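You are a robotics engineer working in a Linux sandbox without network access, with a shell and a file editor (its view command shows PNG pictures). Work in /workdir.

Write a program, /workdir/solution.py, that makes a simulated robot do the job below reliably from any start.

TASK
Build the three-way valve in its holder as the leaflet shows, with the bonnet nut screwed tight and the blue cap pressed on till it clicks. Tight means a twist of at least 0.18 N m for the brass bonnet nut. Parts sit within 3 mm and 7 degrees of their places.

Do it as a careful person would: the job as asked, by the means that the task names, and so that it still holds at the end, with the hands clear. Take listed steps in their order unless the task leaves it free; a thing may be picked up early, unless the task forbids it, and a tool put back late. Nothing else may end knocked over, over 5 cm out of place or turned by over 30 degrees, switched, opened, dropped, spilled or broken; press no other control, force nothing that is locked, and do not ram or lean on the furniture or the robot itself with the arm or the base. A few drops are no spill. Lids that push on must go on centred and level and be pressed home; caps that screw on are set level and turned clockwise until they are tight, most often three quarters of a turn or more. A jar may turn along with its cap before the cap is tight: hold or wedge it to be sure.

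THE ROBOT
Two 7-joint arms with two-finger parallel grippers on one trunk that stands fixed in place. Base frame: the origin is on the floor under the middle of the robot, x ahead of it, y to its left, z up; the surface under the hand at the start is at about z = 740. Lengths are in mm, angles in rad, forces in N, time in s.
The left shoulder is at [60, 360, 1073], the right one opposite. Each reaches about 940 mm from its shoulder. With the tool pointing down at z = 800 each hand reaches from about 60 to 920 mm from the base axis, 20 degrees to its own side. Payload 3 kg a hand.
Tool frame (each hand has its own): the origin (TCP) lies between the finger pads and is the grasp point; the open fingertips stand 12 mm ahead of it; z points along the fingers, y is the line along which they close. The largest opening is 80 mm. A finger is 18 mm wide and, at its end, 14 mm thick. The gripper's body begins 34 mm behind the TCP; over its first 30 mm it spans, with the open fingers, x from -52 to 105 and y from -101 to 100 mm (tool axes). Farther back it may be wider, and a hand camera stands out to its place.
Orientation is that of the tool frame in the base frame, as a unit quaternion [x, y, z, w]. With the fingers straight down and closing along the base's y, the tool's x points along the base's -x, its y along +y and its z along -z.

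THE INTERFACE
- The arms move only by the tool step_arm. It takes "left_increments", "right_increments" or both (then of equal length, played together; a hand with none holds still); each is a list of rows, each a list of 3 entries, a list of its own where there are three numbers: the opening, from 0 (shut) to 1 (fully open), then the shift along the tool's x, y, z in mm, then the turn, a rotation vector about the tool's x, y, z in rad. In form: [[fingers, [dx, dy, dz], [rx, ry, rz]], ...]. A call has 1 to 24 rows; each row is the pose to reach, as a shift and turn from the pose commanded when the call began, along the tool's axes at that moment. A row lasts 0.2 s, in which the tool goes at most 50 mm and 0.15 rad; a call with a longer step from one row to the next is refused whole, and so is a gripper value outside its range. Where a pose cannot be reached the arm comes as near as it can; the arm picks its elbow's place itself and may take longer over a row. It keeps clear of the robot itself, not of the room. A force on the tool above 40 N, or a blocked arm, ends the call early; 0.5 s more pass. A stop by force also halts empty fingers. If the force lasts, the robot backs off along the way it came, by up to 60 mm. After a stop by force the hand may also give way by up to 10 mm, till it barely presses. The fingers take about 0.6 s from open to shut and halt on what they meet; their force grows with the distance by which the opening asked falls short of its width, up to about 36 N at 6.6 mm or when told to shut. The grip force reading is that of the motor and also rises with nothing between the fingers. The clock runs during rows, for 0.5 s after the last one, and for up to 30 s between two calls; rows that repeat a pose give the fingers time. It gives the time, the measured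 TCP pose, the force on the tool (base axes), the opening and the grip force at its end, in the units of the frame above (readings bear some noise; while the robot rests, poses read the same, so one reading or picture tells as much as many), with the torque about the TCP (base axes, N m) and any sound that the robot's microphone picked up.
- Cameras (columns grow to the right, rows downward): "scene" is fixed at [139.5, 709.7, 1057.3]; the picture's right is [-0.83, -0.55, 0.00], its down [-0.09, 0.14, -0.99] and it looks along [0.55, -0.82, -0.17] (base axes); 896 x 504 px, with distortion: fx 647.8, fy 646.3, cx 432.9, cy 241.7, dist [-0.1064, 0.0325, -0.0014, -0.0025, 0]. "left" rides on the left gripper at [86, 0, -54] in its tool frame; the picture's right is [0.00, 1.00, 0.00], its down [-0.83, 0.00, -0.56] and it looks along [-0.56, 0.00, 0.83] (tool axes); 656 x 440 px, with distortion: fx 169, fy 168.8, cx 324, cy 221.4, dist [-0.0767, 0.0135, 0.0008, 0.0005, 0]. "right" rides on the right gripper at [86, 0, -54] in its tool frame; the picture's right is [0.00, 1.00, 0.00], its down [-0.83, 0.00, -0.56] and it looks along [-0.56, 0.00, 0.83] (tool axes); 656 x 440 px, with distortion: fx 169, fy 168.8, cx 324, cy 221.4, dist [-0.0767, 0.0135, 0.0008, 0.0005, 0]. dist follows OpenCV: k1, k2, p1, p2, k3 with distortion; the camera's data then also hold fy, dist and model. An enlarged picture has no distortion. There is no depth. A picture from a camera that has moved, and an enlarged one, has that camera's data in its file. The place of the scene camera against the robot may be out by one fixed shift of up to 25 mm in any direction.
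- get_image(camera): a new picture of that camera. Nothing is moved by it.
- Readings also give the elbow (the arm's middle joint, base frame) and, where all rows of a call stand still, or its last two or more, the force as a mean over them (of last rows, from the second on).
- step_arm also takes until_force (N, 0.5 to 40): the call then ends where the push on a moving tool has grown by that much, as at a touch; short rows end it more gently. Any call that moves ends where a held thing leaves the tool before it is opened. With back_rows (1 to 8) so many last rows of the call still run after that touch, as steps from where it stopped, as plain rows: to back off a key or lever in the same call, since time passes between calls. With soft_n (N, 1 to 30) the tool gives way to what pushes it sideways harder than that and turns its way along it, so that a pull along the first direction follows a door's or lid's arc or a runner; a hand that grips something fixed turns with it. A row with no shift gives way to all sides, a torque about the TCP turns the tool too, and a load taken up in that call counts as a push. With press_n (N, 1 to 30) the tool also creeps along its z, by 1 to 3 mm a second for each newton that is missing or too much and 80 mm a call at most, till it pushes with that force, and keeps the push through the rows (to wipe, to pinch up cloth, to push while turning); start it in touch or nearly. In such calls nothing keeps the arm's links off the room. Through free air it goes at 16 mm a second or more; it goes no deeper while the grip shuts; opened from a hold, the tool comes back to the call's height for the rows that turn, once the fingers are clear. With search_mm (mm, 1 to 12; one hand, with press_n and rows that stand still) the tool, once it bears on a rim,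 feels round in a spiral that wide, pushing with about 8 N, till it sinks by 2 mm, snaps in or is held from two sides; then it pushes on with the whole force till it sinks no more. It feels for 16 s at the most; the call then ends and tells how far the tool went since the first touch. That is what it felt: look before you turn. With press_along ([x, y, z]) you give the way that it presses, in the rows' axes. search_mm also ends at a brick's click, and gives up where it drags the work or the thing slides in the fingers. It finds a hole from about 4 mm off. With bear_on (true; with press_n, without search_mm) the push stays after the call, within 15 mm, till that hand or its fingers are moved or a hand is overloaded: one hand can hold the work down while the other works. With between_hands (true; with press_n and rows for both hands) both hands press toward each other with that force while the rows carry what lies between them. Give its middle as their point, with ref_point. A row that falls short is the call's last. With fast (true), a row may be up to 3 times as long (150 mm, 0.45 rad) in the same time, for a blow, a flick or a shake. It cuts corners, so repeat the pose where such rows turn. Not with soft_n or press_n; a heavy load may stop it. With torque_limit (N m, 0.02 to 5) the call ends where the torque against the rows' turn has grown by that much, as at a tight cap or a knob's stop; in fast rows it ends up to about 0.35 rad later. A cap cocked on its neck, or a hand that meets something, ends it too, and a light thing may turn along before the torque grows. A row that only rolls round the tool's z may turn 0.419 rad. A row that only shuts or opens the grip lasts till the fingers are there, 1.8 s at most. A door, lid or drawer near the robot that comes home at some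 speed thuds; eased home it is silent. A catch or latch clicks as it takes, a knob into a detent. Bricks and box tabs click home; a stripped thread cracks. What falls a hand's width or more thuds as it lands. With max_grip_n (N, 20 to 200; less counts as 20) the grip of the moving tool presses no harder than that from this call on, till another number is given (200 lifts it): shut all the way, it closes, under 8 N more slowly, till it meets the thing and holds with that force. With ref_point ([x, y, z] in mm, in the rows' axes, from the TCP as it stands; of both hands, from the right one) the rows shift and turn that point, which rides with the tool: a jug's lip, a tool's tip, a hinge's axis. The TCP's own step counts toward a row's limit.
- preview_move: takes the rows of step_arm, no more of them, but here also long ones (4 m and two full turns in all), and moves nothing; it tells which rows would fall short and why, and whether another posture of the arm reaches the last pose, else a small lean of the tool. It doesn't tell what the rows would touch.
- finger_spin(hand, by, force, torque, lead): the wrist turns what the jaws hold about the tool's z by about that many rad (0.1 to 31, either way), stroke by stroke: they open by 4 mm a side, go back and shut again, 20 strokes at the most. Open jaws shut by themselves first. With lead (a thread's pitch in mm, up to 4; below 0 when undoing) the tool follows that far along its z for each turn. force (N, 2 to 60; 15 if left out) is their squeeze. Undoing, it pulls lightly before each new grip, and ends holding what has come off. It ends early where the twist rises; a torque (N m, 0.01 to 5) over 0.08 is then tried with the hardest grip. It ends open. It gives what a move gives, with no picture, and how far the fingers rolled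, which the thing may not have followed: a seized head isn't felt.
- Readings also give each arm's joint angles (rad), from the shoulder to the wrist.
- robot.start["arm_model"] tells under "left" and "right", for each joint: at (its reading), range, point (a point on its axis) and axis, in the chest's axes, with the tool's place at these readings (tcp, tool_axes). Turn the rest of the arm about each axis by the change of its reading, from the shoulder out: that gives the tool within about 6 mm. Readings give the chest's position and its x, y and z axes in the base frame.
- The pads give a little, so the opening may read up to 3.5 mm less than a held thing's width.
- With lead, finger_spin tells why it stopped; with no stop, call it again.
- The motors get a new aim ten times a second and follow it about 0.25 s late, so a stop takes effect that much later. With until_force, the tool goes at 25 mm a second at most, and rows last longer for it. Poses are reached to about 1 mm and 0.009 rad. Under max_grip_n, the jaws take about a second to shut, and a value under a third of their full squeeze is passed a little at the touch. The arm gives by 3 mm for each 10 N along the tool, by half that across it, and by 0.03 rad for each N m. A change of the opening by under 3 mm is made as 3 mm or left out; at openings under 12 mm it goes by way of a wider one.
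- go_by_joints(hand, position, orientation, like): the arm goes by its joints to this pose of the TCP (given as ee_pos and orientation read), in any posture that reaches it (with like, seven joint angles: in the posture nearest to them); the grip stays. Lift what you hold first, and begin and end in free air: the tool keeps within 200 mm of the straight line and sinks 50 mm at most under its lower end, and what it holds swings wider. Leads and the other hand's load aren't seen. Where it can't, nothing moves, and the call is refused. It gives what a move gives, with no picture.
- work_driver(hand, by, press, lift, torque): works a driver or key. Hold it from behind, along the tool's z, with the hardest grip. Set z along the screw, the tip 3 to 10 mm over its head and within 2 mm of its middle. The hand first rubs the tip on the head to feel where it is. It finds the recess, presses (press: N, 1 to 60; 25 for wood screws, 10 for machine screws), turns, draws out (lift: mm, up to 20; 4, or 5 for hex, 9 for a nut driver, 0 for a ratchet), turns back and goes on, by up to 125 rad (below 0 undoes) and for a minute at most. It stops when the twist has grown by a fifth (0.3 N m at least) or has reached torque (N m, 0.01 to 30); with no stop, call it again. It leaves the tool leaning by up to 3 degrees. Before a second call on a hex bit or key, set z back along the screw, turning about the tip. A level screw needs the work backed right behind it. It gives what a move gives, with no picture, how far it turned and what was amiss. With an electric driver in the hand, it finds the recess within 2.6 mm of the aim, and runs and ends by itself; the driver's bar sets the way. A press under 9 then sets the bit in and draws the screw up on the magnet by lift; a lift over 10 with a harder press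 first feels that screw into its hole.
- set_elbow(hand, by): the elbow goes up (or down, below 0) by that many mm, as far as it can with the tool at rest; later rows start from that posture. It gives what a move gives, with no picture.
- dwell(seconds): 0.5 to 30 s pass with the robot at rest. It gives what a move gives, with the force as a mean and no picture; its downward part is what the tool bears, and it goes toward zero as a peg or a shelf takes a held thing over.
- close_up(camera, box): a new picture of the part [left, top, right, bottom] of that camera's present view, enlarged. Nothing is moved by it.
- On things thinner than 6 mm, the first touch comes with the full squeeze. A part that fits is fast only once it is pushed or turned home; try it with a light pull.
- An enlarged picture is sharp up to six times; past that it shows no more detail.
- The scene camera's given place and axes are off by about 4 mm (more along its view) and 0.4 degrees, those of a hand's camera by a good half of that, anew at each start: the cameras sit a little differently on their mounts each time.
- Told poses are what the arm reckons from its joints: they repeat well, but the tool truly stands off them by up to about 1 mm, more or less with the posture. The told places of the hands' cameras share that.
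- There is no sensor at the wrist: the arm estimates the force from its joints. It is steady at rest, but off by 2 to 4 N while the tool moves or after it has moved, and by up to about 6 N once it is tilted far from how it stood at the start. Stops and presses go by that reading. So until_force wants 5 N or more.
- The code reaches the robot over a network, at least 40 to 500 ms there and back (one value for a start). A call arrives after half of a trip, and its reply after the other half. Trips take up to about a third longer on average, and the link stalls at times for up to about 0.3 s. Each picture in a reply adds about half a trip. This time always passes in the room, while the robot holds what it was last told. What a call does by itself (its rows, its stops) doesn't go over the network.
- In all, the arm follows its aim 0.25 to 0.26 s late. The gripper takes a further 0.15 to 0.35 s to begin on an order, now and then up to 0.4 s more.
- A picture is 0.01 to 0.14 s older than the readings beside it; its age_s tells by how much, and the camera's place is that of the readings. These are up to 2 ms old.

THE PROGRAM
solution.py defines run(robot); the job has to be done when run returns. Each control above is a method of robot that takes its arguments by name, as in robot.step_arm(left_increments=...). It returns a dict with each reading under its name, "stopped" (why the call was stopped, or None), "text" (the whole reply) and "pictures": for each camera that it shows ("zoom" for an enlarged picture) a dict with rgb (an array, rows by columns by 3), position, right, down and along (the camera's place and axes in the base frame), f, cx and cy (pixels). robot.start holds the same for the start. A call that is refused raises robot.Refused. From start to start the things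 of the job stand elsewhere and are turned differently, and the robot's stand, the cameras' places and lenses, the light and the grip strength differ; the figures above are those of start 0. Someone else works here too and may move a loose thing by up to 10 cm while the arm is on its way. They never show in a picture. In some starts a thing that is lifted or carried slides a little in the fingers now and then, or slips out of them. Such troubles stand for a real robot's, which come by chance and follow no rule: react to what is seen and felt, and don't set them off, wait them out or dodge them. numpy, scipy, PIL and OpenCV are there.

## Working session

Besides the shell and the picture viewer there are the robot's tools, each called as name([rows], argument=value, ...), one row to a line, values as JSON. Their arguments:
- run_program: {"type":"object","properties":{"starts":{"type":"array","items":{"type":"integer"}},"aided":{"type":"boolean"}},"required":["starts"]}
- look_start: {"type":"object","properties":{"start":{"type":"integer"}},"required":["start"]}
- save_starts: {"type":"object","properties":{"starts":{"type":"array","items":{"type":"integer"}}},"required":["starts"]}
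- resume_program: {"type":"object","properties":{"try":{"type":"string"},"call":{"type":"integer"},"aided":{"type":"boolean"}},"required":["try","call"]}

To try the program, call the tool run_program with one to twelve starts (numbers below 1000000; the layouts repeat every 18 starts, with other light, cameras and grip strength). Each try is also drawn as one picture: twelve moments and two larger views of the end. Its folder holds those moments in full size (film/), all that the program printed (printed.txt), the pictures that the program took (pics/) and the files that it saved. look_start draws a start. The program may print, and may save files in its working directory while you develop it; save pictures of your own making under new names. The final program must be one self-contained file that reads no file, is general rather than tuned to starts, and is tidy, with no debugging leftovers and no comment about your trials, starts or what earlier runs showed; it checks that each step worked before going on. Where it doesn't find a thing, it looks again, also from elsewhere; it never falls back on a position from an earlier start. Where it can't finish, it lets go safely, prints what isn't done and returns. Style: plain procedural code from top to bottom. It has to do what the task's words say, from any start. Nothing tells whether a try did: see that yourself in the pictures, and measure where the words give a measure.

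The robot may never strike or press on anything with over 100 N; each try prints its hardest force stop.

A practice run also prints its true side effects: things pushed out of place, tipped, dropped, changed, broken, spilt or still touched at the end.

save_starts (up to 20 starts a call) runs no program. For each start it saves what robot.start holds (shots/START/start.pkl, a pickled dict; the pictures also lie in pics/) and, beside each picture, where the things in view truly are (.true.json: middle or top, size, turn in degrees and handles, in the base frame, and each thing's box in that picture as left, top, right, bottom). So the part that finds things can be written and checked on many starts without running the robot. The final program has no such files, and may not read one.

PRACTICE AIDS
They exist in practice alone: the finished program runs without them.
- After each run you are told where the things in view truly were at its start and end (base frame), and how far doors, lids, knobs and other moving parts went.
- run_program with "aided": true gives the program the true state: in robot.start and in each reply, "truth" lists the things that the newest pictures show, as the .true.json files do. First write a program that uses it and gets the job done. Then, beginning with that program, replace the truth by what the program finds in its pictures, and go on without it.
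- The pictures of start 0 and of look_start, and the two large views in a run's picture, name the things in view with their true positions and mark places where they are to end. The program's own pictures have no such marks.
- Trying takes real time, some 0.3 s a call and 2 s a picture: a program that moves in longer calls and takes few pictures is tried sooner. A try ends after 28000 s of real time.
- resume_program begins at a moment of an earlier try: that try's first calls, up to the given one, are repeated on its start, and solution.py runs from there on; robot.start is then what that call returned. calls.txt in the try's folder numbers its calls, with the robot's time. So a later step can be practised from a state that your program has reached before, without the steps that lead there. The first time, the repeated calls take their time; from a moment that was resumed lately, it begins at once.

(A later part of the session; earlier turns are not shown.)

```bash
cd /workdir; ls; wc -l src/*; cat dev/mk.sh; cat dev/debug.py
```

```text
__pycache__
dev
pics
runs
shots
solution.py
src
src_v1
start0
   78 src/10_const.py
  282 src/20_fit.py
   70 src/25_models.py
  112 src/30_find.py
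  189 src/40_robot.py
  185 src/50_plan.py
  181 src/60_look.py
  378 src/70_task.py
 1475 total
#!/bin/bash
# usage: mk.sh extra.py  -> dev build
cd /workdir; (for f in src/[1-8]*.py dev/debug.py "$@"; do cat $f; echo; echo; done) > solution.py; python3 -m py_compile solution.py
import pickle, time
DEBUG = True
LOG = []
np.set_printoptions(precision=2, suppress=True, linewidth=200)
def extra(r):
    return [l[:90] for l in r['text'].split('\n') if not l.startswith(('left_', 'right_', 'chest', 't:', 'left joints', 'right joints'))]
def log_move(rig, hand, options):
    r = rig["reading"]
    if abs(r[hand + '_joint angles'][4]) > 1.0: print('  J5', hand, r[hand + '_joint angles'], r[hand + '_ee_pos'])
    if 'left the tool' in r['text'] or rig['held'][hand] and r[hand + '_width'] < 2: print('  SLIP', rig['held'][hand], 'after %.1f s' % (r['t'] - rig['lifted'][0]), 'moved', (np.array(r[hand + '_ee_pos']) - rig['lifted'][1]).round()) if 0 else print('  SLIP', rig['held'][hand] and rig['held'][hand][0], 'after %.1f s' % (r['t'] - rig['lifted'][0]), 'moved', (np.array(r[hand + '_ee_pos']) - rig['lifted'][1]).round())
    if extra(r) or 'press_n' in options:
        print('  t%.0f' % r['t'], hand[0], options or '', r[hand + '_ee_pos'], 'F', r[hand + '_ft_force'], 'w', r[hand + '_width'], [l.replace('the force on the tool changed by as much as was asked', 'touch').split(';')[0] for l in extra(r)])
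def log_view(rig, hand, view, shot):
    view['id'] = len(LOG)
    LOG.append(dict(hand=hand, rgb=shot['rgb'], f=view['f'], centre=view['centre'], pose=view['pose'], tool=view['tool'], width=view['width'], t=rig['reading']['t'], tag=rig.get('tag'), poses=dict(rig['poses'])))
def dump(rig):
    pickle.dump(dict(views=LOG, rig={k: v for k, v in rig.items() if k in ('mount', 'poses', 'aim', 'opening', 'built', 'furniture', 'table')}), open('log.pkl', 'wb'))
def brief(P):
    return '%s yaw %.1f lean %.1f' % (P[:3, 3].round(1), np.degrees(yaw_of(P)), np.degrees(lean_of(P)))
RIG = []
plain_run = run
def run(robot):
    try:
        plain_run(robot)
    finally:
        dump(RIG[0])
        print('=' * 1500)
```

```bash
cd /workdir; cat src/10_const.py src/20_fit.py src/25_models.py
```

```text
"""Builds the three-way valve in its holder.

The hand cameras are calibrated on the fingers, and all things are located by fitting solid models to the
edges in the pictures. Each part is measured on the table, in the hand and in its place.
Lengths are in mm, angles in rad, forces in N; poses are 4 x 4 matrices.
"""
import cv2
import numpy as np
from scipy import ndimage
from scipy.spatial.transform import Rotation

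TABLE = 740.0
EDGE_CONTRAST = 0.03
PORTS = (0, -np.pi / 2, np.pi)
ORDER = ("body", "stem", "packing", "gland", "nut", "dust", "handle", "cap")

# The map of the table: its cells' size and middles.
CELL = 2.0
MAP_X, MAP_Y = np.meshgrid(np.arange(200, 1100, CELL), np.arange(-650, 650, CELL), indexing="ij")

# For each thing: its turn of symmetry, its radius, the height of its most telling face, and the ranges of its
# colour against that of the table (log green/red, log green/blue, log brightness).
LOOKS = {
    "holder": (2 * np.pi, 60, 15, [(-0.4, -0.1), (-0.3, 0.0), (-3, 3)]),
    "stand": (np.pi / 2, 28, 14, [(-0.35, -0.17), (-0.16, 0.02), (0.05, 3)]),
    "body": (2 * np.pi, 26, 20, [(-0.7, -0.15), (0.12, 0.65), (-3, 3)]),
    "stem": (np.pi / 2, 9, 22, [(-0.35, -0.12), (-0.2, 0.02), (-0.3, 3)]),
    "packing": (0, 10, 7, [(-0.35, -0.17), (-0.16, 0.02), (-0.1, 3)]),
    "gland": (0, 13, 10, [(-0.32, -0.12), (-0.3, -0.08), (-3, 0.05)]),
    "nut": (np.pi / 3, 18, 18, [(-0.6, -0.18), (-0.15, 0.65), (-3, 3)]),
    "dust": (0, 12, 7, [(-0.7, -0.25), (0.6, 3), (-3, 3)]),
    "handle": (np.pi, 14, 9, [(-3, -0.65), (-0.3, 0.25), (-3, 3)]),
    "cap": (0, 9, 9, [(-0.15, 1), (-3, -0.4), (-3, 3)]),
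}

HANDS = ("left", "right")
SIDE = {"left": 1, "right": -1}
DOWN = np.diag([-1.0, 1.0, -1.0])
UPPER_ARM, FOREARM, REACH = 326.6, 392.8, 710.0
TILTS = np.radians([0, 8, 14, 20, 25, 30, 34, -14, -24, -32, -40, -49])

# The hand camera: its place and pitch in the tool frame, and the lens of its full picture.
CAMERA_PLACE, CAMERA_PITCH = (85.3, 0, -55), np.radians(34.25)
LENS_F, LENS_CENTRE, LENS_BEND, PICTURE = 169.0, np.array([324, 221.4]), (-0.0767, 0.0135), np.array([656, 440])
SURVEY_BOXES = ([130, 0, 330, 135], [318, 0, 518, 135], [130, 130, 330, 265], [318, 130, 518, 265])

# Edges of a fingertip in the tool frame, with y counted outward from the pad's face.
FINGER_LINES = np.array([[[7.24, 1.5, 10.37], [7.39, 8.0, 10.42]], [[8.68, 9.43, -5.2], [8.56, 9.48, 9.01]],
                         [[8.63, 14.37, -4.51], [8.55, 14.34, 8.02]], [[-8.62, 0.79, -5.91], [-8.67, 7.29, -6.06]],
                         [[8.0, 8.04, -6.22], [-8.0, 8.03, -6.25]]])

# For each part: the height over its foot that the pads' ends grip, and the good grips, each as the turn of the
# hand against the part (in degrees) and the width there.
GRIPS = {
    "body": (35.0, [(angle, 28.0) for angle in range(30, 360, 60)]),
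    "stem": (59.5, [(angle, 7.0) for angle in range(0, 360, 90)]),
    "packing": (7.0, [(angle, 19.2) for angle in range(0, 360, 10)]),
    "gland": (8.5, [(angle, 26.0) for angle in range(0, 360, 10)]),
    "nut": (13.0, [(angle, 34.0) for angle in range(30, 360, 60)]),
    "dust": (5.2, [(angle, 24.0) for angle in range(0, 360, 10)]),
    "handle": (5.2, [(end + angle, 22.0) for end in (0, 180) for angle in range(-33, 34, 11)] + [(90, 56.0), (270, 56.0)]),
    "cap": (5.2, [(angle, 18.0) for angle in range(0, 360, 10)]),
}

# For each part that lies on its side: the height and the width for gripping it.
LYING_GRIPS = {"body": (42, 28), "stem": (42, 10), "packing": (4, 19.2), "gland": (8, 26), "nut": (11, 39),
               "dust": (4, 24), "handle": (10, 55), "cap": (5, 18)}

# The ways in which a part can rest other than upright: its turn about its axis and how far it is tipped, in degrees.
TUMBLES = {"body": [(-90, 90)], "stem": [(0, 95), (45, 95)], "packing": [(0, 90)], "gland": [(0, 180), (0, 90)],
           "nut": [(0, 180), (0, 90)], "dust": [(0, 90)], "cap": [(0, 180), (0, 90)],
           "handle": [(0, 180), (90, 158), (72, 90), (108, 90)]}

# The height of each part's foot over the holder's when it is in its place, and the part's own height.
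SEATS = {"body": 30.8, "stem": 47.6, "packing": 71.3, "gland": 79, "nut": 72.8, "dust": 95, "handle": 103, "cap": 115.6}
HEIGHTS = {"holder": 30, "stand": 14, "body": 51, "stem": 76, "packing": 8, "gland": 12, "nut": 22, "dust": 8,
           "handle": 16, "cap": 12}
NUT_TWIST = 0.4
# ---------------------------------------------------------------- poses

def unit(v):
    return v / np.linalg.norm(v, axis=-1, keepdims=True)


def turn(vector):
    return Rotation.from_rotvec(np.asarray(vector, float)).as_matrix()


def pose_of(position=(0, 0, 0), axes=None):
    pose = np.eye(4)
    pose[:3, 3] = position
    if axes is not None:
        pose[:3, :3] = axes
    return pose


def upright(x, y, z, yaw=0.0):
    return pose_of((x, y, z), turn([0, 0, yaw]))


def shifted(pose, shift):
    """The pose moved along the axes of the frame that it is given in."""
    return pose_of(shift) @ pose


def carry(pose, points):
    return np.asarray(points, float) @ pose[:3, :3].T + pose[:3, 3]


def wrap(angle, period=2 * np.pi):
    return (angle + period / 2) % period - period / 2


def yaw_of(pose):
    return np.arctan2(pose[1, 0] - pose[0, 1], pose[0, 0] + pose[1, 1])


def heading_of(vector):
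    return np.arctan2(vector[1], vector[0])


def angle_between(one, other):
    return Rotation.from_matrix(one[:3, :3] @ other[:3, :3].T).magnitude()


def lean_of(pose):
    return np.arccos(np.clip(pose[2, 2], -1, 1))


# ---------------------------------------------------------------- solid models

def solid(profile, sides=None, pose=None, hole=False):
    """Round about z, with (radius, z) as its profile; or a prism whose sides stand out by the profile."""
    return {"profile": np.array(profile, float), "sides": sides, "hole": hole,
            "pose": np.eye(4) if pose is None else pose}


def polygon(distances, phase=0.0):
    angles = phase + 2 * np.pi * np.arange(len(distances)) / len(distances)
    return np.stack([np.cos(angles), np.sin(angles)], 1), np.array(distances, float)


def block(x, y, z, chamfer=0.0):
    """A box over the given ranges, with its top edges chamfered."""
    profile = [(0, z[0]), (0, z[1] - chamfer)] + ([(-chamfer, z[1])] if chamfer else [])
    return solid(profile, polygon([x[1], y[1], -x[0], -y[0]]))


def plate(corners, thickness):
    """A flat piece across y, with these (x, z) corners counterclockwise."""
    corners = np.array(corners, float)
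    normals = unit(np.roll(corners, -1, 0) - corners) @ [[0, -1], [1, 0]]
    return solid([(0, -thickness / 2), (0, thickness / 2)], (normals, (normals * corners).sum(1)),
                 pose_of(axes=turn([np.pi / 2, 0, 0])))


def placed(model, pose):
    return [dict(part, pose=pose @ part["pose"]) for part in model]


def inside(model, points, slack=0.15):
    flat = points.reshape(-1, 3).T.astype(np.float32)
    filled, hollow = np.zeros((2, flat.shape[1]), bool)
    for part in model:
        back = np.linalg.inv(part["pose"]).astype(np.float32)
        radii, heights = part["profile"].T
        give = -slack if part["hole"] else slack
        z = back[2, :3] @ flat + back[2, 3]
        level = np.flatnonzero((z > heights[0] + give) & (z < heights[-1] - give))
        across = back[:2, :3] @ flat[:, level] + back[:2, 3:]
        if part["sides"] is None:
            out = np.sqrt((across * across).sum(0))
        else:
            out = (part["sides"][0] @ across - part["sides"][1][:, None]).max(0, initial=-99)
        (hollow if part["hole"] else filled)[level[out < np.interp(z[level], heights, radii) - give]] = True
    return (filled & ~hollow).reshape(points.shape[:-1])


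def solid_edges(part, eye, spacing):
    """Points and directions along the rims, corners and contours of one solid, in its own frame."""
    lines, points, tangents = [], [], []
    profile = part["profile"]
    if part["sides"] is None:
        for radius, z in profile:
            angles = np.linspace(0, 2 * np.pi, max(8, int(2 * np.pi * radius / spacing)), endpoint=False)
            points.append(np.stack([radius * np.cos(angles), radius * np.sin(angles), 0 * angles + z], 1))
            tangents.append(np.stack([-np.sin(angles), np.cos(angles), 0 * angles], 1))
        for (r0, z0), (r1, z1) in zip(profile[:-1], profile[1:]):
            if z1 - z0 < 0.5 or part["hole"]:
                continue
            cosine = (r0 + (r1 - r0) / (z1 - z0) * (eye[2] - z0)) / max(np.hypot(eye[0], eye[1]), 1e-6)
            if abs(cosine) < 1:
                for angle in np.arctan2(eye[1], eye[0]) + np.array([-1, 1]) * np.arccos(cosine):
                    c, s = np.cos(angle), np.sin(angle)
                    lines.append(([r0 * c, r0 * s, z0], [r1 * c, r1 * s, z1]))
    else:
        normals, distances = part["sides"]
        pairs = np.stack([normals, np.roll(normals, -1, 0)], 1)
        loops = []
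        for grown, z in profile:
            offsets = np.stack([distances, np.roll(distances, -1)], 1) + grown
            corners = np.linalg.solve(pairs, offsets[..., None])[..., 0]
            loops.append(np.column_stack([corners, np.full(len(corners), z)]))
            lines += zip(loops[-1], np.roll(loops[-1], -1, 0))
        for lower, upper in zip(loops[:-1], loops[1:]):
            lines += zip(lower, upper)
    line_points, line_tangents = along_lines(lines, spacing)
    return np.vstack(points + [line_points]), np.vstack(tangents + [line_tangents])


def along_lines(lines, spacing):
    points, tangents = [np.zeros((0, 3))], [np.zeros((0, 3))]
    for start, end in np.array(lines, float):
        count = int(np.linalg.norm(end - start) / spacing)
        if count:
            points.append(start + np.outer((np.arange(count) + 0.5) / count, end - start))
            tangents.append(np.tile(unit(end - start), (count, 1)))
    return np.vstack(points), np.vstack(tangents)


def hidden(model, points, eye):
    steps = np.cumsum(np.linspace(0.3, 2.7, 60))
    return inside(model, points[:, None] + steps[:, None] * unit(eye - points)[:, None]).any(1)


def visible_edges(model, pose, view, spacing):
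    """The edges of a model that a view shows, in the model's frame."""
    back = np.linalg.inv(pose)
    eye = carry(back, view["pose"][:3, 3])
    points, tangents = [], []
    for part in model:
        p, t = solid_edges(part, carry(np.linalg.inv(part["pose"]), eye), spacing)
        points.append(carry(part["pose"], p))
        tangents.append(t @ part["pose"][:3, :3].T)
    points, tangents = np.vstack(points), np.vstack(tangents)
    shown = in_picture(view, project(view, carry(pose, points)), 3)
    points, tangents = points[shown], tangents[shown]
    shown = ~hidden(model, points, eye)
    for cover in view["covers"]:
        shown &= ~hidden(placed(cover, back), points, eye)
    return points[shown], tangents[shown]


# ---------------------------------------------------------------- pictures

def project(view, points):
    local = carry(np.linalg.inv(view["pose"]), points)
    return view["f"] * local[..., :2] / np.maximum(local[..., 2:], 1.0) + view["centre"]


def in_picture(view, pixels, margin=0):
    return ((pixels > margin) & (pixels < np.array(view["image"].shape[1::-1]) - 1 - margin)).all(-1)


def sample(image, pixels):
    flat = pixels.reshape(-1, 2).astype(np.float32)
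    grid = np.pad(flat, ((0, -len(flat) % 1024 + 1024), (0, 0))).reshape(-1, 1024, 2)
    values = cv2.remap(image, grid, None, cv2.INTER_LINEAR, borderMode=cv2.BORDER_REPLICATE)
    return values.reshape((-1,) + image.shape[2:])[:len(flat)].reshape(pixels.shape[:-1] + image.shape[2:])


def projected_edges(view, pose, points, tangents):
    """Pixels and picture normals of model edges."""
    pixels = project(view, carry(pose, points))
    along = unit(project(view, carry(pose, points + 0.05 * tangents)) - pixels + 1e-9)
    return pixels, np.stack([-along[..., 1], along[..., 0]], -1)


def nearest_edges(view, pixels, normals, reach):
    """How far along each normal the picture has an edge, and a weight that is 0 where it has none."""
    offsets = np.arange(-reach - 1.5, reach + 1.6, 0.5)
    along = np.stack([normals[:, 1], -normals[:, 0]], 1)
    line = pixels[:, None] + offsets[:, None] * normals[:, None]
    colours = sum(sample(view["image"], line + k * along[:, None]) for k in (-1.5, 0, 1.5)) / 3
    change = np.linalg.norm(colours[:, 4:] - colours[:, :-4], axis=-1)
    level = colours[:, 2:-2].mean(-1)
    before, here, after = change[:, :-2], change[:, 1:-1], change[:, 2:]
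    offsets = offsets[3:-3]
    contrast = here / (level[:, 1:-1] + 40)
    peak = (here >= before) & (here > after) & (contrast > EDGE_CONTRAST)
    strength = np.minimum(contrast / (4 * EDGE_CONTRAST), 1)
    best = (peak * np.sqrt(contrast) * np.exp(-(offsets / reach) ** 2)).argmax(1)
    pick = (np.arange(len(pixels)), best)
    fine = 0.25 * (before[pick] - after[pick]) / np.minimum(before[pick] - 2 * here[pick] + after[pick], -1e-6)
    return offsets[best] + fine * peak[pick], strength[pick] * peak[pick]


def fit_edges(views, edges, pose, spread, reaches, prior=None):
    """Moves a pose till the edges lie on those of the pictures.

    edges(view, pose) gives the model's points and directions; spread holds how far the shifts and turns
    (along the frame's axes) may leave the prior. Returns the pose and the share of edges that were found.
    """
    prior = pose if prior is None else prior
    stiffness = 1 / np.maximum(spread, 1e-6) ** 2
    for number, reach in enumerate(reaches):
        if number % 3 == 0:
            shapes = [edges(view, pose) for view in views]
        slopes, gaps, weights = [np.zeros((0, 6))], [np.zeros(0)], [np.zeros(0)]
        for view, (points, tangents) in zip(views, shapes):
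            if not len(points):
                continue
            pixels, normals = projected_edges(view, pose, points, tangents)
            gap, weight = nearest_edges(view, pixels, normals, reach)
            spots = carry(pose, points)
            slope = np.stack([((project(view, spots + 0.01 * axis) - pixels) * normals).sum(1) / 0.01
                              for axis in np.eye(3)], 1)
            slopes.append(np.hstack([slope, np.cross(spots - pose[:3, 3], slope)]))
            gaps.append(gap)
            weights.append(weight)
        slope, gap, weight = np.vstack(slopes), np.concatenate(gaps), np.concatenate(weights)
        if len(gap) < 10:
            return pose, 0.0
        off = np.r_[pose[:3, 3] - prior[:3, 3], Rotation.from_matrix(pose[:3, :3] @ prior[:3, :3].T).as_rotvec()]
        step = np.zeros(6)
        for width in (0.6 * reach, 0.4 * reach, 0.25 * reach):
            trust = 0.1 * weight / (1 + ((gap - slope @ step) / max(width, 0.5)) ** 2) ** 2
            step = np.linalg.solve(slope.T @ (trust[:, None] * slope) + np.diag(stiffness),
                                   slope.T @ (trust * gap) - stiffness * off)
        pose = pose_of(pose[:3, 3] + step[:3], turn(step[3:]) @ pose[:3, :3])
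    return pose, float(np.mean((weight > 0) & (np.abs(gap - slope @ step) < 1.0)))


def edge_field(view, blur):
    """The direction of the picture's edges as a doubled angle, spread over so many pixels."""
    blur = max(1, int(round(blur)))
    if blur not in view["fields"]:
        image = view["image"]
        gx, gy = (cv2.Sobel(image, cv2.CV_32F, dx, 1 - dx) / 4 for dx in (1, 0))
        xx, yy, xy = (gx * gx).sum(2), (gy * gy).sum(2), (gx * gy).sum(2)
        floor = (3 * EDGE_CONTRAST * (image.mean(2) + 40)) ** 2
        field = np.dstack([xx - yy, 2 * xy]) / (xx + yy + floor)[..., None]
        view["fields"][blur] = cv2.GaussianBlur(field, (0, 0), blur) * np.hypot(blur, 1.5) / 1.5
    return view["fields"][blur]


def scan_edges(views, edges, pose, shifts, tolerance):
    """How well the edges match the pictures, from 0 to about 1, at each of these shifts of a pose."""
    total, count = np.zeros(len(shifts)), 0
    for view in views:
        points, tangents = edges(view, pose)
        if len(points) < 8:
            continue
        _, normals = projected_edges(view, pose, points, tangents)
        doubled = np.stack([normals[:, 0] ** 2 - normals[:, 1] ** 2, 2 * normals[:, 0] * normals[:, 1]], 1)
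        pixels = project(view, carry(pose, points) + shifts[:, None])
        field = edge_field(view, tolerance * pixels_per_mm(view, pose[:3, 3]))
        match = np.minimum((sample(field, pixels) * doubled).sum(-1), 1.0) * in_picture(view, pixels)
        total += match.sum(1)
        count += len(points)
    return total / max(count, 1)


def pixels_per_mm(view, point):
    return view["f"] / max(carry(np.linalg.inv(view["pose"]), point)[2], 30.0)


def grid(step, x, y, z=0.0):
    ranges = [step * np.arange(-int(r / step), int(r / step) + 1) for r in (x, y, z)]
    return np.stack(np.meshgrid(*ranges), -1).reshape(-1, 3)
# ---------------------------------------------------------------- the things

def port_axis(azimuth, height):
    return upright(0, 0, height, azimuth) @ pose_of(axes=turn([0, np.pi / 2, 0]))


def ring(radius, bottom, top):
    return [solid([(radius, bottom + 0.3), (radius, top - 0.5), (radius - 0.5, top)]),
            solid([(5.3, 0), (5.3, top - 0.8), (6.1, top)], hole=True)]


def holder_model():
    model = [block((-70, 70), (-52, 52), (0, 11.7)), block((-46, 46), (-42, 26), (11.7, 30))]
    for side in (-1, 1):
        for x, y in (((12.4, 32), (-32, -12.4)), ((14.1, 34), (12.4, 24))):
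            model.append(block(sorted(side * np.array(x)), y, (30, 44.5), 2.4))
    return model


def body_model():
    model = [solid([(13.8, 0.5), (13.8, 28)]), solid([(0, 28), (0, 35.2), (-0.8, 36)], polygon([13.75] * 6)),
             solid([(12.5, 36), (12.5, 39.2)]), solid([(14, 39.2), (14, 48.6), (12.2, 50.5)]),
             solid([(9.9, 20), (9.9, 49.8), (10.6, 50.5)], hole=True)]
    for azimuth in PORTS:
        axis = port_axis(azimuth, 12)
        model += [solid([(10.6, 8), (10.6, 24.4)], pose=axis), solid([(11.8, 24.4), (11.8, 36), (9.9, 38)], pose=axis),
                  solid([(7.6, 25), (7.6, 38)], pose=axis, hole=True)]
    return model


def stem_model():
    return [solid([(9.6, 0.5), (9.6, 23), (9, 23.6)]), solid([(5, 23.6), (5, 53.6), (4.2, 54.5)]),
            solid([(0, 54.5), (0, 65.4), (-0.9, 66.3)], polygon([3.5] * 4)),
            solid([(2.3, 66.3), (2.3, 72), (2.8, 73), (2.8, 74.5), (1.7, 76)])]


def handle_model():
    wing = [plate([(9, 0.3), (26.5, 0.3), (28.2, 12.5), (26.2, 15.7), (19, 15.7), (9, 8.4)], 5.4)]
    hub = [solid([(11, 0.3), (11, 11.4), (10.4, 12)]), solid([(0, 0), (0, 12)], polygon([3.8] * 4), hole=True)]
    return hub + wing + placed(wing, upright(0, 0, 0, np.pi))


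MODELS = {
    "holder": holder_model(),
    "stand": [block((-26, 26), (-26, 26), (0, 14)), solid([(10.3, 2), (10.3, 14)], hole=True)],
    "body": body_model(),
    "stem": stem_model(),
    "packing": ring(9.6, 0, 8),
    "gland": ring(13, 4, 12) + [solid([(9.5, 0), (9.5, 4.3)])],
    "nut": [solid([(0, 0), (0, 20.3), (-1.7, 22)], polygon([17] * 6)),
            solid([(14.4, 0), (14.4, 18)], hole=True), solid([(5.6, 17), (5.6, 22)], hole=True)],
    "dust": ring(12, 0, 8),
    "handle": handle_model(),
    "cap": [solid([(9, 0), (9, 9.7), (7.5, 12)]), solid([(3, 0), (3, 9)], hole=True)],
}
OUTLINES = {name: np.vstack([carry(part["pose"], solid_edges(part, np.array([0, 0, 999]), 1.5)[0]) for part in model])
            for name, model in MODELS.items()}


def middle(name, pose):
    return carry(pose, [0, 0, HEIGHTS[name] / 2])


def rest_poses(name, tumble, point):
    """The poses of a thing that rests in one way with its middle over a point, at all turns that differ."""
    spin, tip = np.radians(tumble)
    pose = pose_of(axes=turn([0, tip, 0]) @ turn([0, 0, spin]))
    pose[:3, 3] = -middle(name, pose) * [1, 1, 0] - [0, 0, carry(pose, OUTLINES[name])[:, 2].min() if tip else 0]
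    period = LOOKS[name][0] if tumble[1] % 180 == 0 else 2 * np.pi
    return [upright(*point, yaw) @ pose for yaw in np.arange(0, max(period - 1e-3, 1e-3), np.radians(10))]
```

```bash
cd /workdir; cat src/30_find.py src/40_robot.py
```

```text
# ---------------------------------------------------------------- finding things

def tones(view):
    """The picture's colours against that of the table."""
    if "tones" not in view:
        logs = np.log(view["image"] + 6)
        both = np.dstack([logs[..., 1] - logs[..., 0], logs[..., 1] - logs[..., 2], logs.mean(2)])
        spots = both[::4, ::4].reshape(-1, 3)
        green = spots[(spots[:, 0] > 0.17) & (spots[:, 0] < 0.5) & (spots[:, 1] > 0.02) & (spots[:, 1] < 0.25)]
        view["tones"] = both - (np.median(green, 0) if len(green) > 200 else np.array([0.29, 0.12, 4.6], np.float32))
    return view["tones"]


def coloured(view, ranges):
    low, high = np.array(ranges, float).T
    return cv2.inRange(tones(view), low, high).astype(np.float32) / 255


def on_map(views, ranges, height):
    """For each view, which cells of the map it shows at this height, and which of them have the colour."""
    cells = np.dstack([MAP_X, MAP_Y, np.full(MAP_X.shape, TABLE + height)])
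    for view in views:
        pixels = project(view, cells)
        shown = in_picture(view, pixels)
        yield shown, shown * cv2.remap(coloured(view, ranges), pixels.astype(np.float32), None, cv2.INTER_LINEAR)


def bare_table(views):
    bare = np.zeros(MAP_X.shape, bool)
    for _, green in on_map(views, [(-0.11, 0.11), (-0.08, 0.08), (-1.2, 0.7)], 0):
        bare |= green > 0.5
    return ndimage.binary_opening(bare, np.ones((3, 3)))


def furniture_heights(bare):
    """The heights of large things such as the leaflet, which rise steeply from their near edge."""
    large = ndimage.binary_opening(~np.pad(bare, 80, "edge"), np.ones((11, 11)))
    labels, count = ndimage.label(large)
    areas = np.bincount(labels.ravel()) * CELL ** 2
    large = (large & (areas[labels] > 35000))[80:-80, 80:-80] & (np.cumsum(bare, 0) > 20)
    depth = np.cumsum(large, 0) * CELL
    return large * np.minimum(5 + 2 * ndimage.maximum_filter1d(depth, 41, 1), 270)


def open_table(bare, furniture):
    """The cells where loose things can be."""
    closed = ndimage.minimum_filter(ndimage.maximum_filter(bare, 25), 25, mode="constant")
    return ndimage.minimum_filter(ndimage.binary_fill_holes(closed) & (furniture == 0), 9)


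def colour_peaks(views, name, allowed, count):
    """The likeliest places of a thing by its colour and size."""
    _, radius, height, ranges = LOOKS[name]
    shown, hits = map(sum, zip(*on_map(views, ranges, height)))
    share = (hits / np.maximum(shown, 1)).astype(np.float32)
    blurred = [cv2.GaussianBlur(share, (0, 0), k * radius / CELL) for k in (0.6, 1.3)]
    score = (blurred[0] - blurred[1]) * allowed
    peaks = np.flatnonzero((score == ndimage.maximum_filter(score, int(2 * radius / CELL))) & (score > 0.04))
    peaks = peaks[np.argsort(-score.flat[peaks])][:count]
    return [(np.array([MAP_X.flat[k], MAP_Y.flat[k], TABLE]), score.flat[k]) for k in peaks]


def model_edges(model, spacing):
    return lambda view, pose: visible_edges(model, pose, view, spacing)


def refine(views, model, pose, spread, reach, prior=None):
    """Fits a model from a pose that is within about reach (mm) of the truth."""
    scale = np.mean([pixels_per_mm(view, pose[:3, 3]) for view in views])
    reaches = np.maximum(np.array([1, 0.8, 0.6, 0.4, 0.3, 0.2]) * reach * scale, 2)
    return fit_edges(views, model_edges(model, max(0.6, 3 / scale)), pose, np.array(spread, float), reaches, prior)


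def best_match(views, model, poses, shifts, tolerance):
    scores = np.array([scan_edges(views, model_edges(model, 2 * tolerance), pose, shifts, tolerance)
                       for pose in poses])
    which, shift = np.unravel_index(scores.argmax(), scores.shape)
    return shifted(poses[which], shifts[shift])


def showing(views, point, count=3):
    """The sharpest of the views that show a point."""
    views = [view for view in views if in_picture(view, project(view, point), 12)]
    return sorted(views, key=lambda view: -pixels_per_mm(view, point))[:count]


def match_resting(views, name, poses, span, tolerance):
    """The best fit of a thing that rests within a span (mm) of one of these poses, and the share of edges found."""
    start = best_match(views, MODELS[name], poses, grid(tolerance, span, span), tolerance)
    level = abs(start[2, 2]) > 0.999
    rocking = 0 if level else 0.06
    spread = [9, 9, 0.5, rocking, rocking, 0.3 * (len(poses) > 1)]
    return refine(views, MODELS[name], start, spread, 2.3 * tolerance)


def search(views, name, allowed):
    """The best match of a thing in these views, as a pose and its quality."""
    radius = LOOKS[name][1]
    peaks = [point for point, _ in colour_peaks(views, name, allowed, 6)]
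    best = None, 0.0
    for tumbles in ([(0, 0)], TUMBLES.get(name, [])):
        for point in peaks:
            near = showing(views, point + [0, 0, LOOKS[name][2]])
            for tumble in tumbles if near else []:
                span = 30 if name == "stem" and tumble[1] else min(3 + 0.45 * radius, 14)
                pose, share = match_resting(near, name, rest_poses(name, tumble, point), span, 0.6 + max(radius, span) / 30)
                if DEBUG and share < .45: print('   ', name, tumble, point[:2], pose[:3, 3].round(1), round(share, 2))
                if share > best[1]:
                    best = pose, share
            if best[1] > 0.45:
                return best
    return best
# ---------------------------------------------------------------- moving

class Trouble(Exception):
    """Something that keeps the job from going on."""


def tool_pose(position, yaw, tilt=0.0):
    """The hand pointing down; at yaw 0 its camera is toward the robot, and a tilt above 0 lowers the camera."""
    return pose_of(position, turn([0, 0, yaw]) @ DOWN @ turn([0, -tilt, 0]))


def tool_yaw(pose):
    return np.arctan2(-pose[0, 1], pose[1, 1])


def shoulder(hand):
    return np.array([60.0, 360.0 * SIDE[hand], 1073.0])


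def bearing(hand, pose):
    x, y, _ = carry(pose, [0, 0, -100]) - shoulder(hand)
    return np.arctan2(y, x)


def wrist_turn(hand, pose):
    """How far the last joint stands from the middle of its range."""
    return wrap(tool_yaw(pose) - bearing(hand, pose) + SIDE[hand] * np.pi / 4)


def wrist(hand, pose):
    """Where the wrist is, from the shoulder."""
    flange = carry(pose, [0, 0, -207]) - shoulder(hand)
    return flange - 88 * unit(flange - (flange @ pose[:3, 2]) * pose[:3, 2])


def stretch(hand, pose):
    return np.linalg.norm(wrist(hand, pose))


def wrist_bend(hand, pose):
    """By how much the tool points more steeply down than the forearm."""
    x, y, z = wrist(hand, pose)
    length = min(stretch(hand, pose), UPPER_ARM + FOREARM - 1)
    forearm = np.arccos((FOREARM ** 2 + length ** 2 - UPPER_ARM ** 2) / (2 * FOREARM * length)) + 0.21
    return np.arctan2(-pose[2, 2], pose[:2, 2] @ unit(np.array([x, y]))) - forearm - np.arctan2(-z, np.hypot(x, y))


def reachable(hand, pose):
    """Whether an arm gets to a pose without turning its wrist over."""
    twist = abs(wrist_turn(hand, pose))
    return 230 < stretch(hand, pose) < REACH and twist < 2.55 and wrist_bend(hand, pose) > 0.3 * max(twist, 1) - 0.55


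def measured(rig, hand):
    reading = rig["reading"]
    return pose_of(reading[hand + "_ee_pos"], Rotation.from_quat(reading[hand + "_orientation"]).as_matrix())


def width(rig, hand):
    return rig["reading"][hand + "_width"]


def play(rig, hand, poses, **options):
    """Leads a hand through the poses, a row for each. Returns why it was stopped, or None."""
    for first in range(0, len(poses), 24):
        back = np.linalg.inv(rig["aim"][hand])
        steps = [back @ pose for pose in poses[first:first + 24]]
        rows = [[rig["opening"][hand] / 80, step[:3, 3].tolist(),
                 Rotation.from_matrix(step[:3, :3]).as_rotvec().tolist()] for step in steps]
        reading = rig["reading"] = rig["robot"].step_arm(**{hand + "_increments": rows}, **options)
        rig["aim"][hand] = rig["aim"][hand] @ steps[-1]
        rig["heard"] += str(reading.get("heard", ""))
        if DEBUG: log_move(rig, hand, options)
        stopped = reading["stopped"] or ("out of reach" if "out of reach" in reading["text"] else None)
        if stopped or "press_n" in options:
            rig["aim"][hand] = shifted(measured(rig, hand), rig["offset"][hand])
        if rig["held"][hand] and (width(rig, hand) < 2 or "left the tool" in reading["text"]):
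            name, rig["held"][hand] = rig["held"][hand][0], None
            raise Trouble(f"the {name} has slipped out of the hand")
        if stopped:
            return stopped
    return None


def path(hand, start, end, step):
    """Poses along a straight line, turning the way round that the wrist allows."""
    swing = wrist_turn(hand, end) + bearing(hand, end) - wrist_turn(hand, start) - bearing(hand, start)
    rest = Rotation.from_matrix(turn([0, 0, -swing]) @ end[:3, :3] @ start[:3, :3].T).as_rotvec()
    shift = end[:3, 3] - start[:3, 3]
    count = int(max(np.linalg.norm(shift) / step, (abs(swing) + np.linalg.norm(rest)) / 0.14)) + 1
    return [pose_of(start[:3, 3] + k * shift, turn([0, 0, k * swing]) @ turn(k * rest) @ start[:3, :3])
            for k in np.arange(1, count + 1) / count]


def move(rig, hand, *stations, step=35.0, settle=3):
    """Moves a hand through free air by way of these poses."""
    poses = [rig["aim"][hand]]
    for station in stations:
        poses += path(hand, poses[-1], station, step) if not np.allclose(station, poses[-1]) else []
    stopped = play(rig, hand, poses[1:] + poses[-1:] * settle)
    if stopped:
        raise Trouble(f"the {hand} arm was stopped on its way ({stopped})")


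def feel(rig, hand, target, force, step=2.0):
    """Moves a hand slowly till it gets there or touches something. Tells whether it touched."""
    return play(rig, hand, path(hand, rig["aim"][hand], target, step), until_force=force) is not None


def raise_elbow(rig, hand):
    """Keeps the forearm of a tilted hand off the table."""
    if rig["aim"][hand][2, 2] > -0.95:
        rig["reading"] = rig["robot"].set_elbow(hand=hand, by=120)
        if DEBUG: print('  elbow', rig['reading'][hand + '_joint angles'], (measured(rig, hand) - rig['aim'][hand])[:3, 3].round(1), extra(rig['reading']))


def at_height(pose, z):
    return shifted(pose, [0, 0, z - pose[2, 3]])


def set_opening(rig, hand, opening, **options):
    rig["opening"][hand] = float(opening)
    play(rig, hand, [rig["aim"][hand]] * 3, **options)


# ---------------------------------------------------------------- looking

def camera_mount():
    c, s = np.cos(CAMERA_PITCH), np.sin(CAMERA_PITCH)
    return pose_of(CAMERA_PLACE, np.array([[0, 1, 0], [-c, 0, -s], [-s, 0, c]]).T)


def finger_model(opening):
    """The fingers in the tool frame, a little larger than they are."""
    return [block((-x, x), sorted(side * (opening / 2 + np.array(y))), z) for side in (-1, 1)
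            for x, y, z in ((9.3, (-0.2, 15), (-8, 12.3)), (11, (3, 28), (-40, -8)))]


def picture(rig, hand, box):
    """An enlarged picture as a view. It also tells where the hand is more finely than the readings do."""
    shot = rig["robot"].close_up(camera=hand, box=[float(edge) for edge in box])["pictures"]["zoom"]
    axes = Rotation.from_matrix(np.stack([shot["right"], shot["down"], shot["along"]], 1)).as_matrix()
    tool = rig["aim"][hand] = pose_of(shot["position"], axes) @ np.linalg.inv(camera_mount())
    rig["offset"][hand] = (tool - measured(rig, hand))[:3, 3]
    view = {"pose": tool @ rig["mount"][hand], "f": shot["f"], "centre": np.array([shot["cx"], shot["cy"]]),
            "image": cv2.GaussianBlur(shot["rgb"].astype(np.float32), (0, 0), 0.7), "fields": {},
            "tool": tool, "width": width(rig, hand), "covers": [placed(finger_model(width(rig, hand)), tool)]}
    if DEBUG: log_view(rig, hand, view, shot)
    return view


def look_at(rig, hand, point, radius):
    """A view that takes in a ball about a point."""
    local = carry(np.linalg.inv(rig["aim"][hand] @ rig["mount"][hand]), point)
    ball = local + radius * unit(grid(1, 1, 1, 1) + 1e-9)
    flat = ball[:, :2] / np.maximum(ball[:, 2:], 20)
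    square = np.minimum((flat ** 2).sum(1, keepdims=True), 4)
    pixels = LENS_F * flat * (1 + LENS_BEND[0] * square + LENS_BEND[1] * square ** 2) + LENS_CENTRE
    size = PICTURE * np.clip((np.ptp(pixels, axis=0) / PICTURE).max(), 1 / 6, 0.6)
    corner = np.clip((pixels.min(0) + pixels.max(0) - size) / 2, 0, PICTURE - size)
    return picture(rig, hand, [*corner, *(corner + size)])


def finger_edges(view, pose):
    lines = np.concatenate([(FINGER_LINES + [0, view["width"] / 2, 0]) * [1, side, 1] for side in (-1, 1)])
    points, tangents = along_lines(lines, 0.6)
    shown = in_picture(view, project(view, carry(pose, points)), 3)
    return points[shown], tangents[shown]


def calibrate(rig, hand):
    """Finds how a hand's camera sits on its mount from the pictures of its fingers."""
    views = []
    for opening, columns in ((8, [324]), (80, [235, 413])):
        set_opening(rig, hand, opening)
        set_opening(rig, hand, opening)
        views += [dict(picture(rig, hand, [u - 55, 252, u + 55, 326]), pose=camera_mount()) for u in columns]
    shifts = grid(0.8, 10, 6, 12)
    scores = scan_edges(views, finger_edges, np.eye(4), shifts, 0.5)
    fits = []
    for _ in range(4):
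        best = shifts[scores.argmax()]
        scores[np.linalg.norm(shifts - best, axis=1) < 2.5] = -1
        fits.append(fit_edges(views, finger_edges, pose_of(best), np.array([9, 9, 9, 0.003, 0.003, 0.003]),
                              [8, 6, 4, 3, 2, 2]))
    fingers, share = max(fits, key=lambda fit: fit[1])
    if DEBUG: print('calib', hand, fingers[:3, 3].round(1), round(share, 2))
    rig["mount"][hand] = np.linalg.inv(fingers) @ camera_mount()
    return share > 0.6
```

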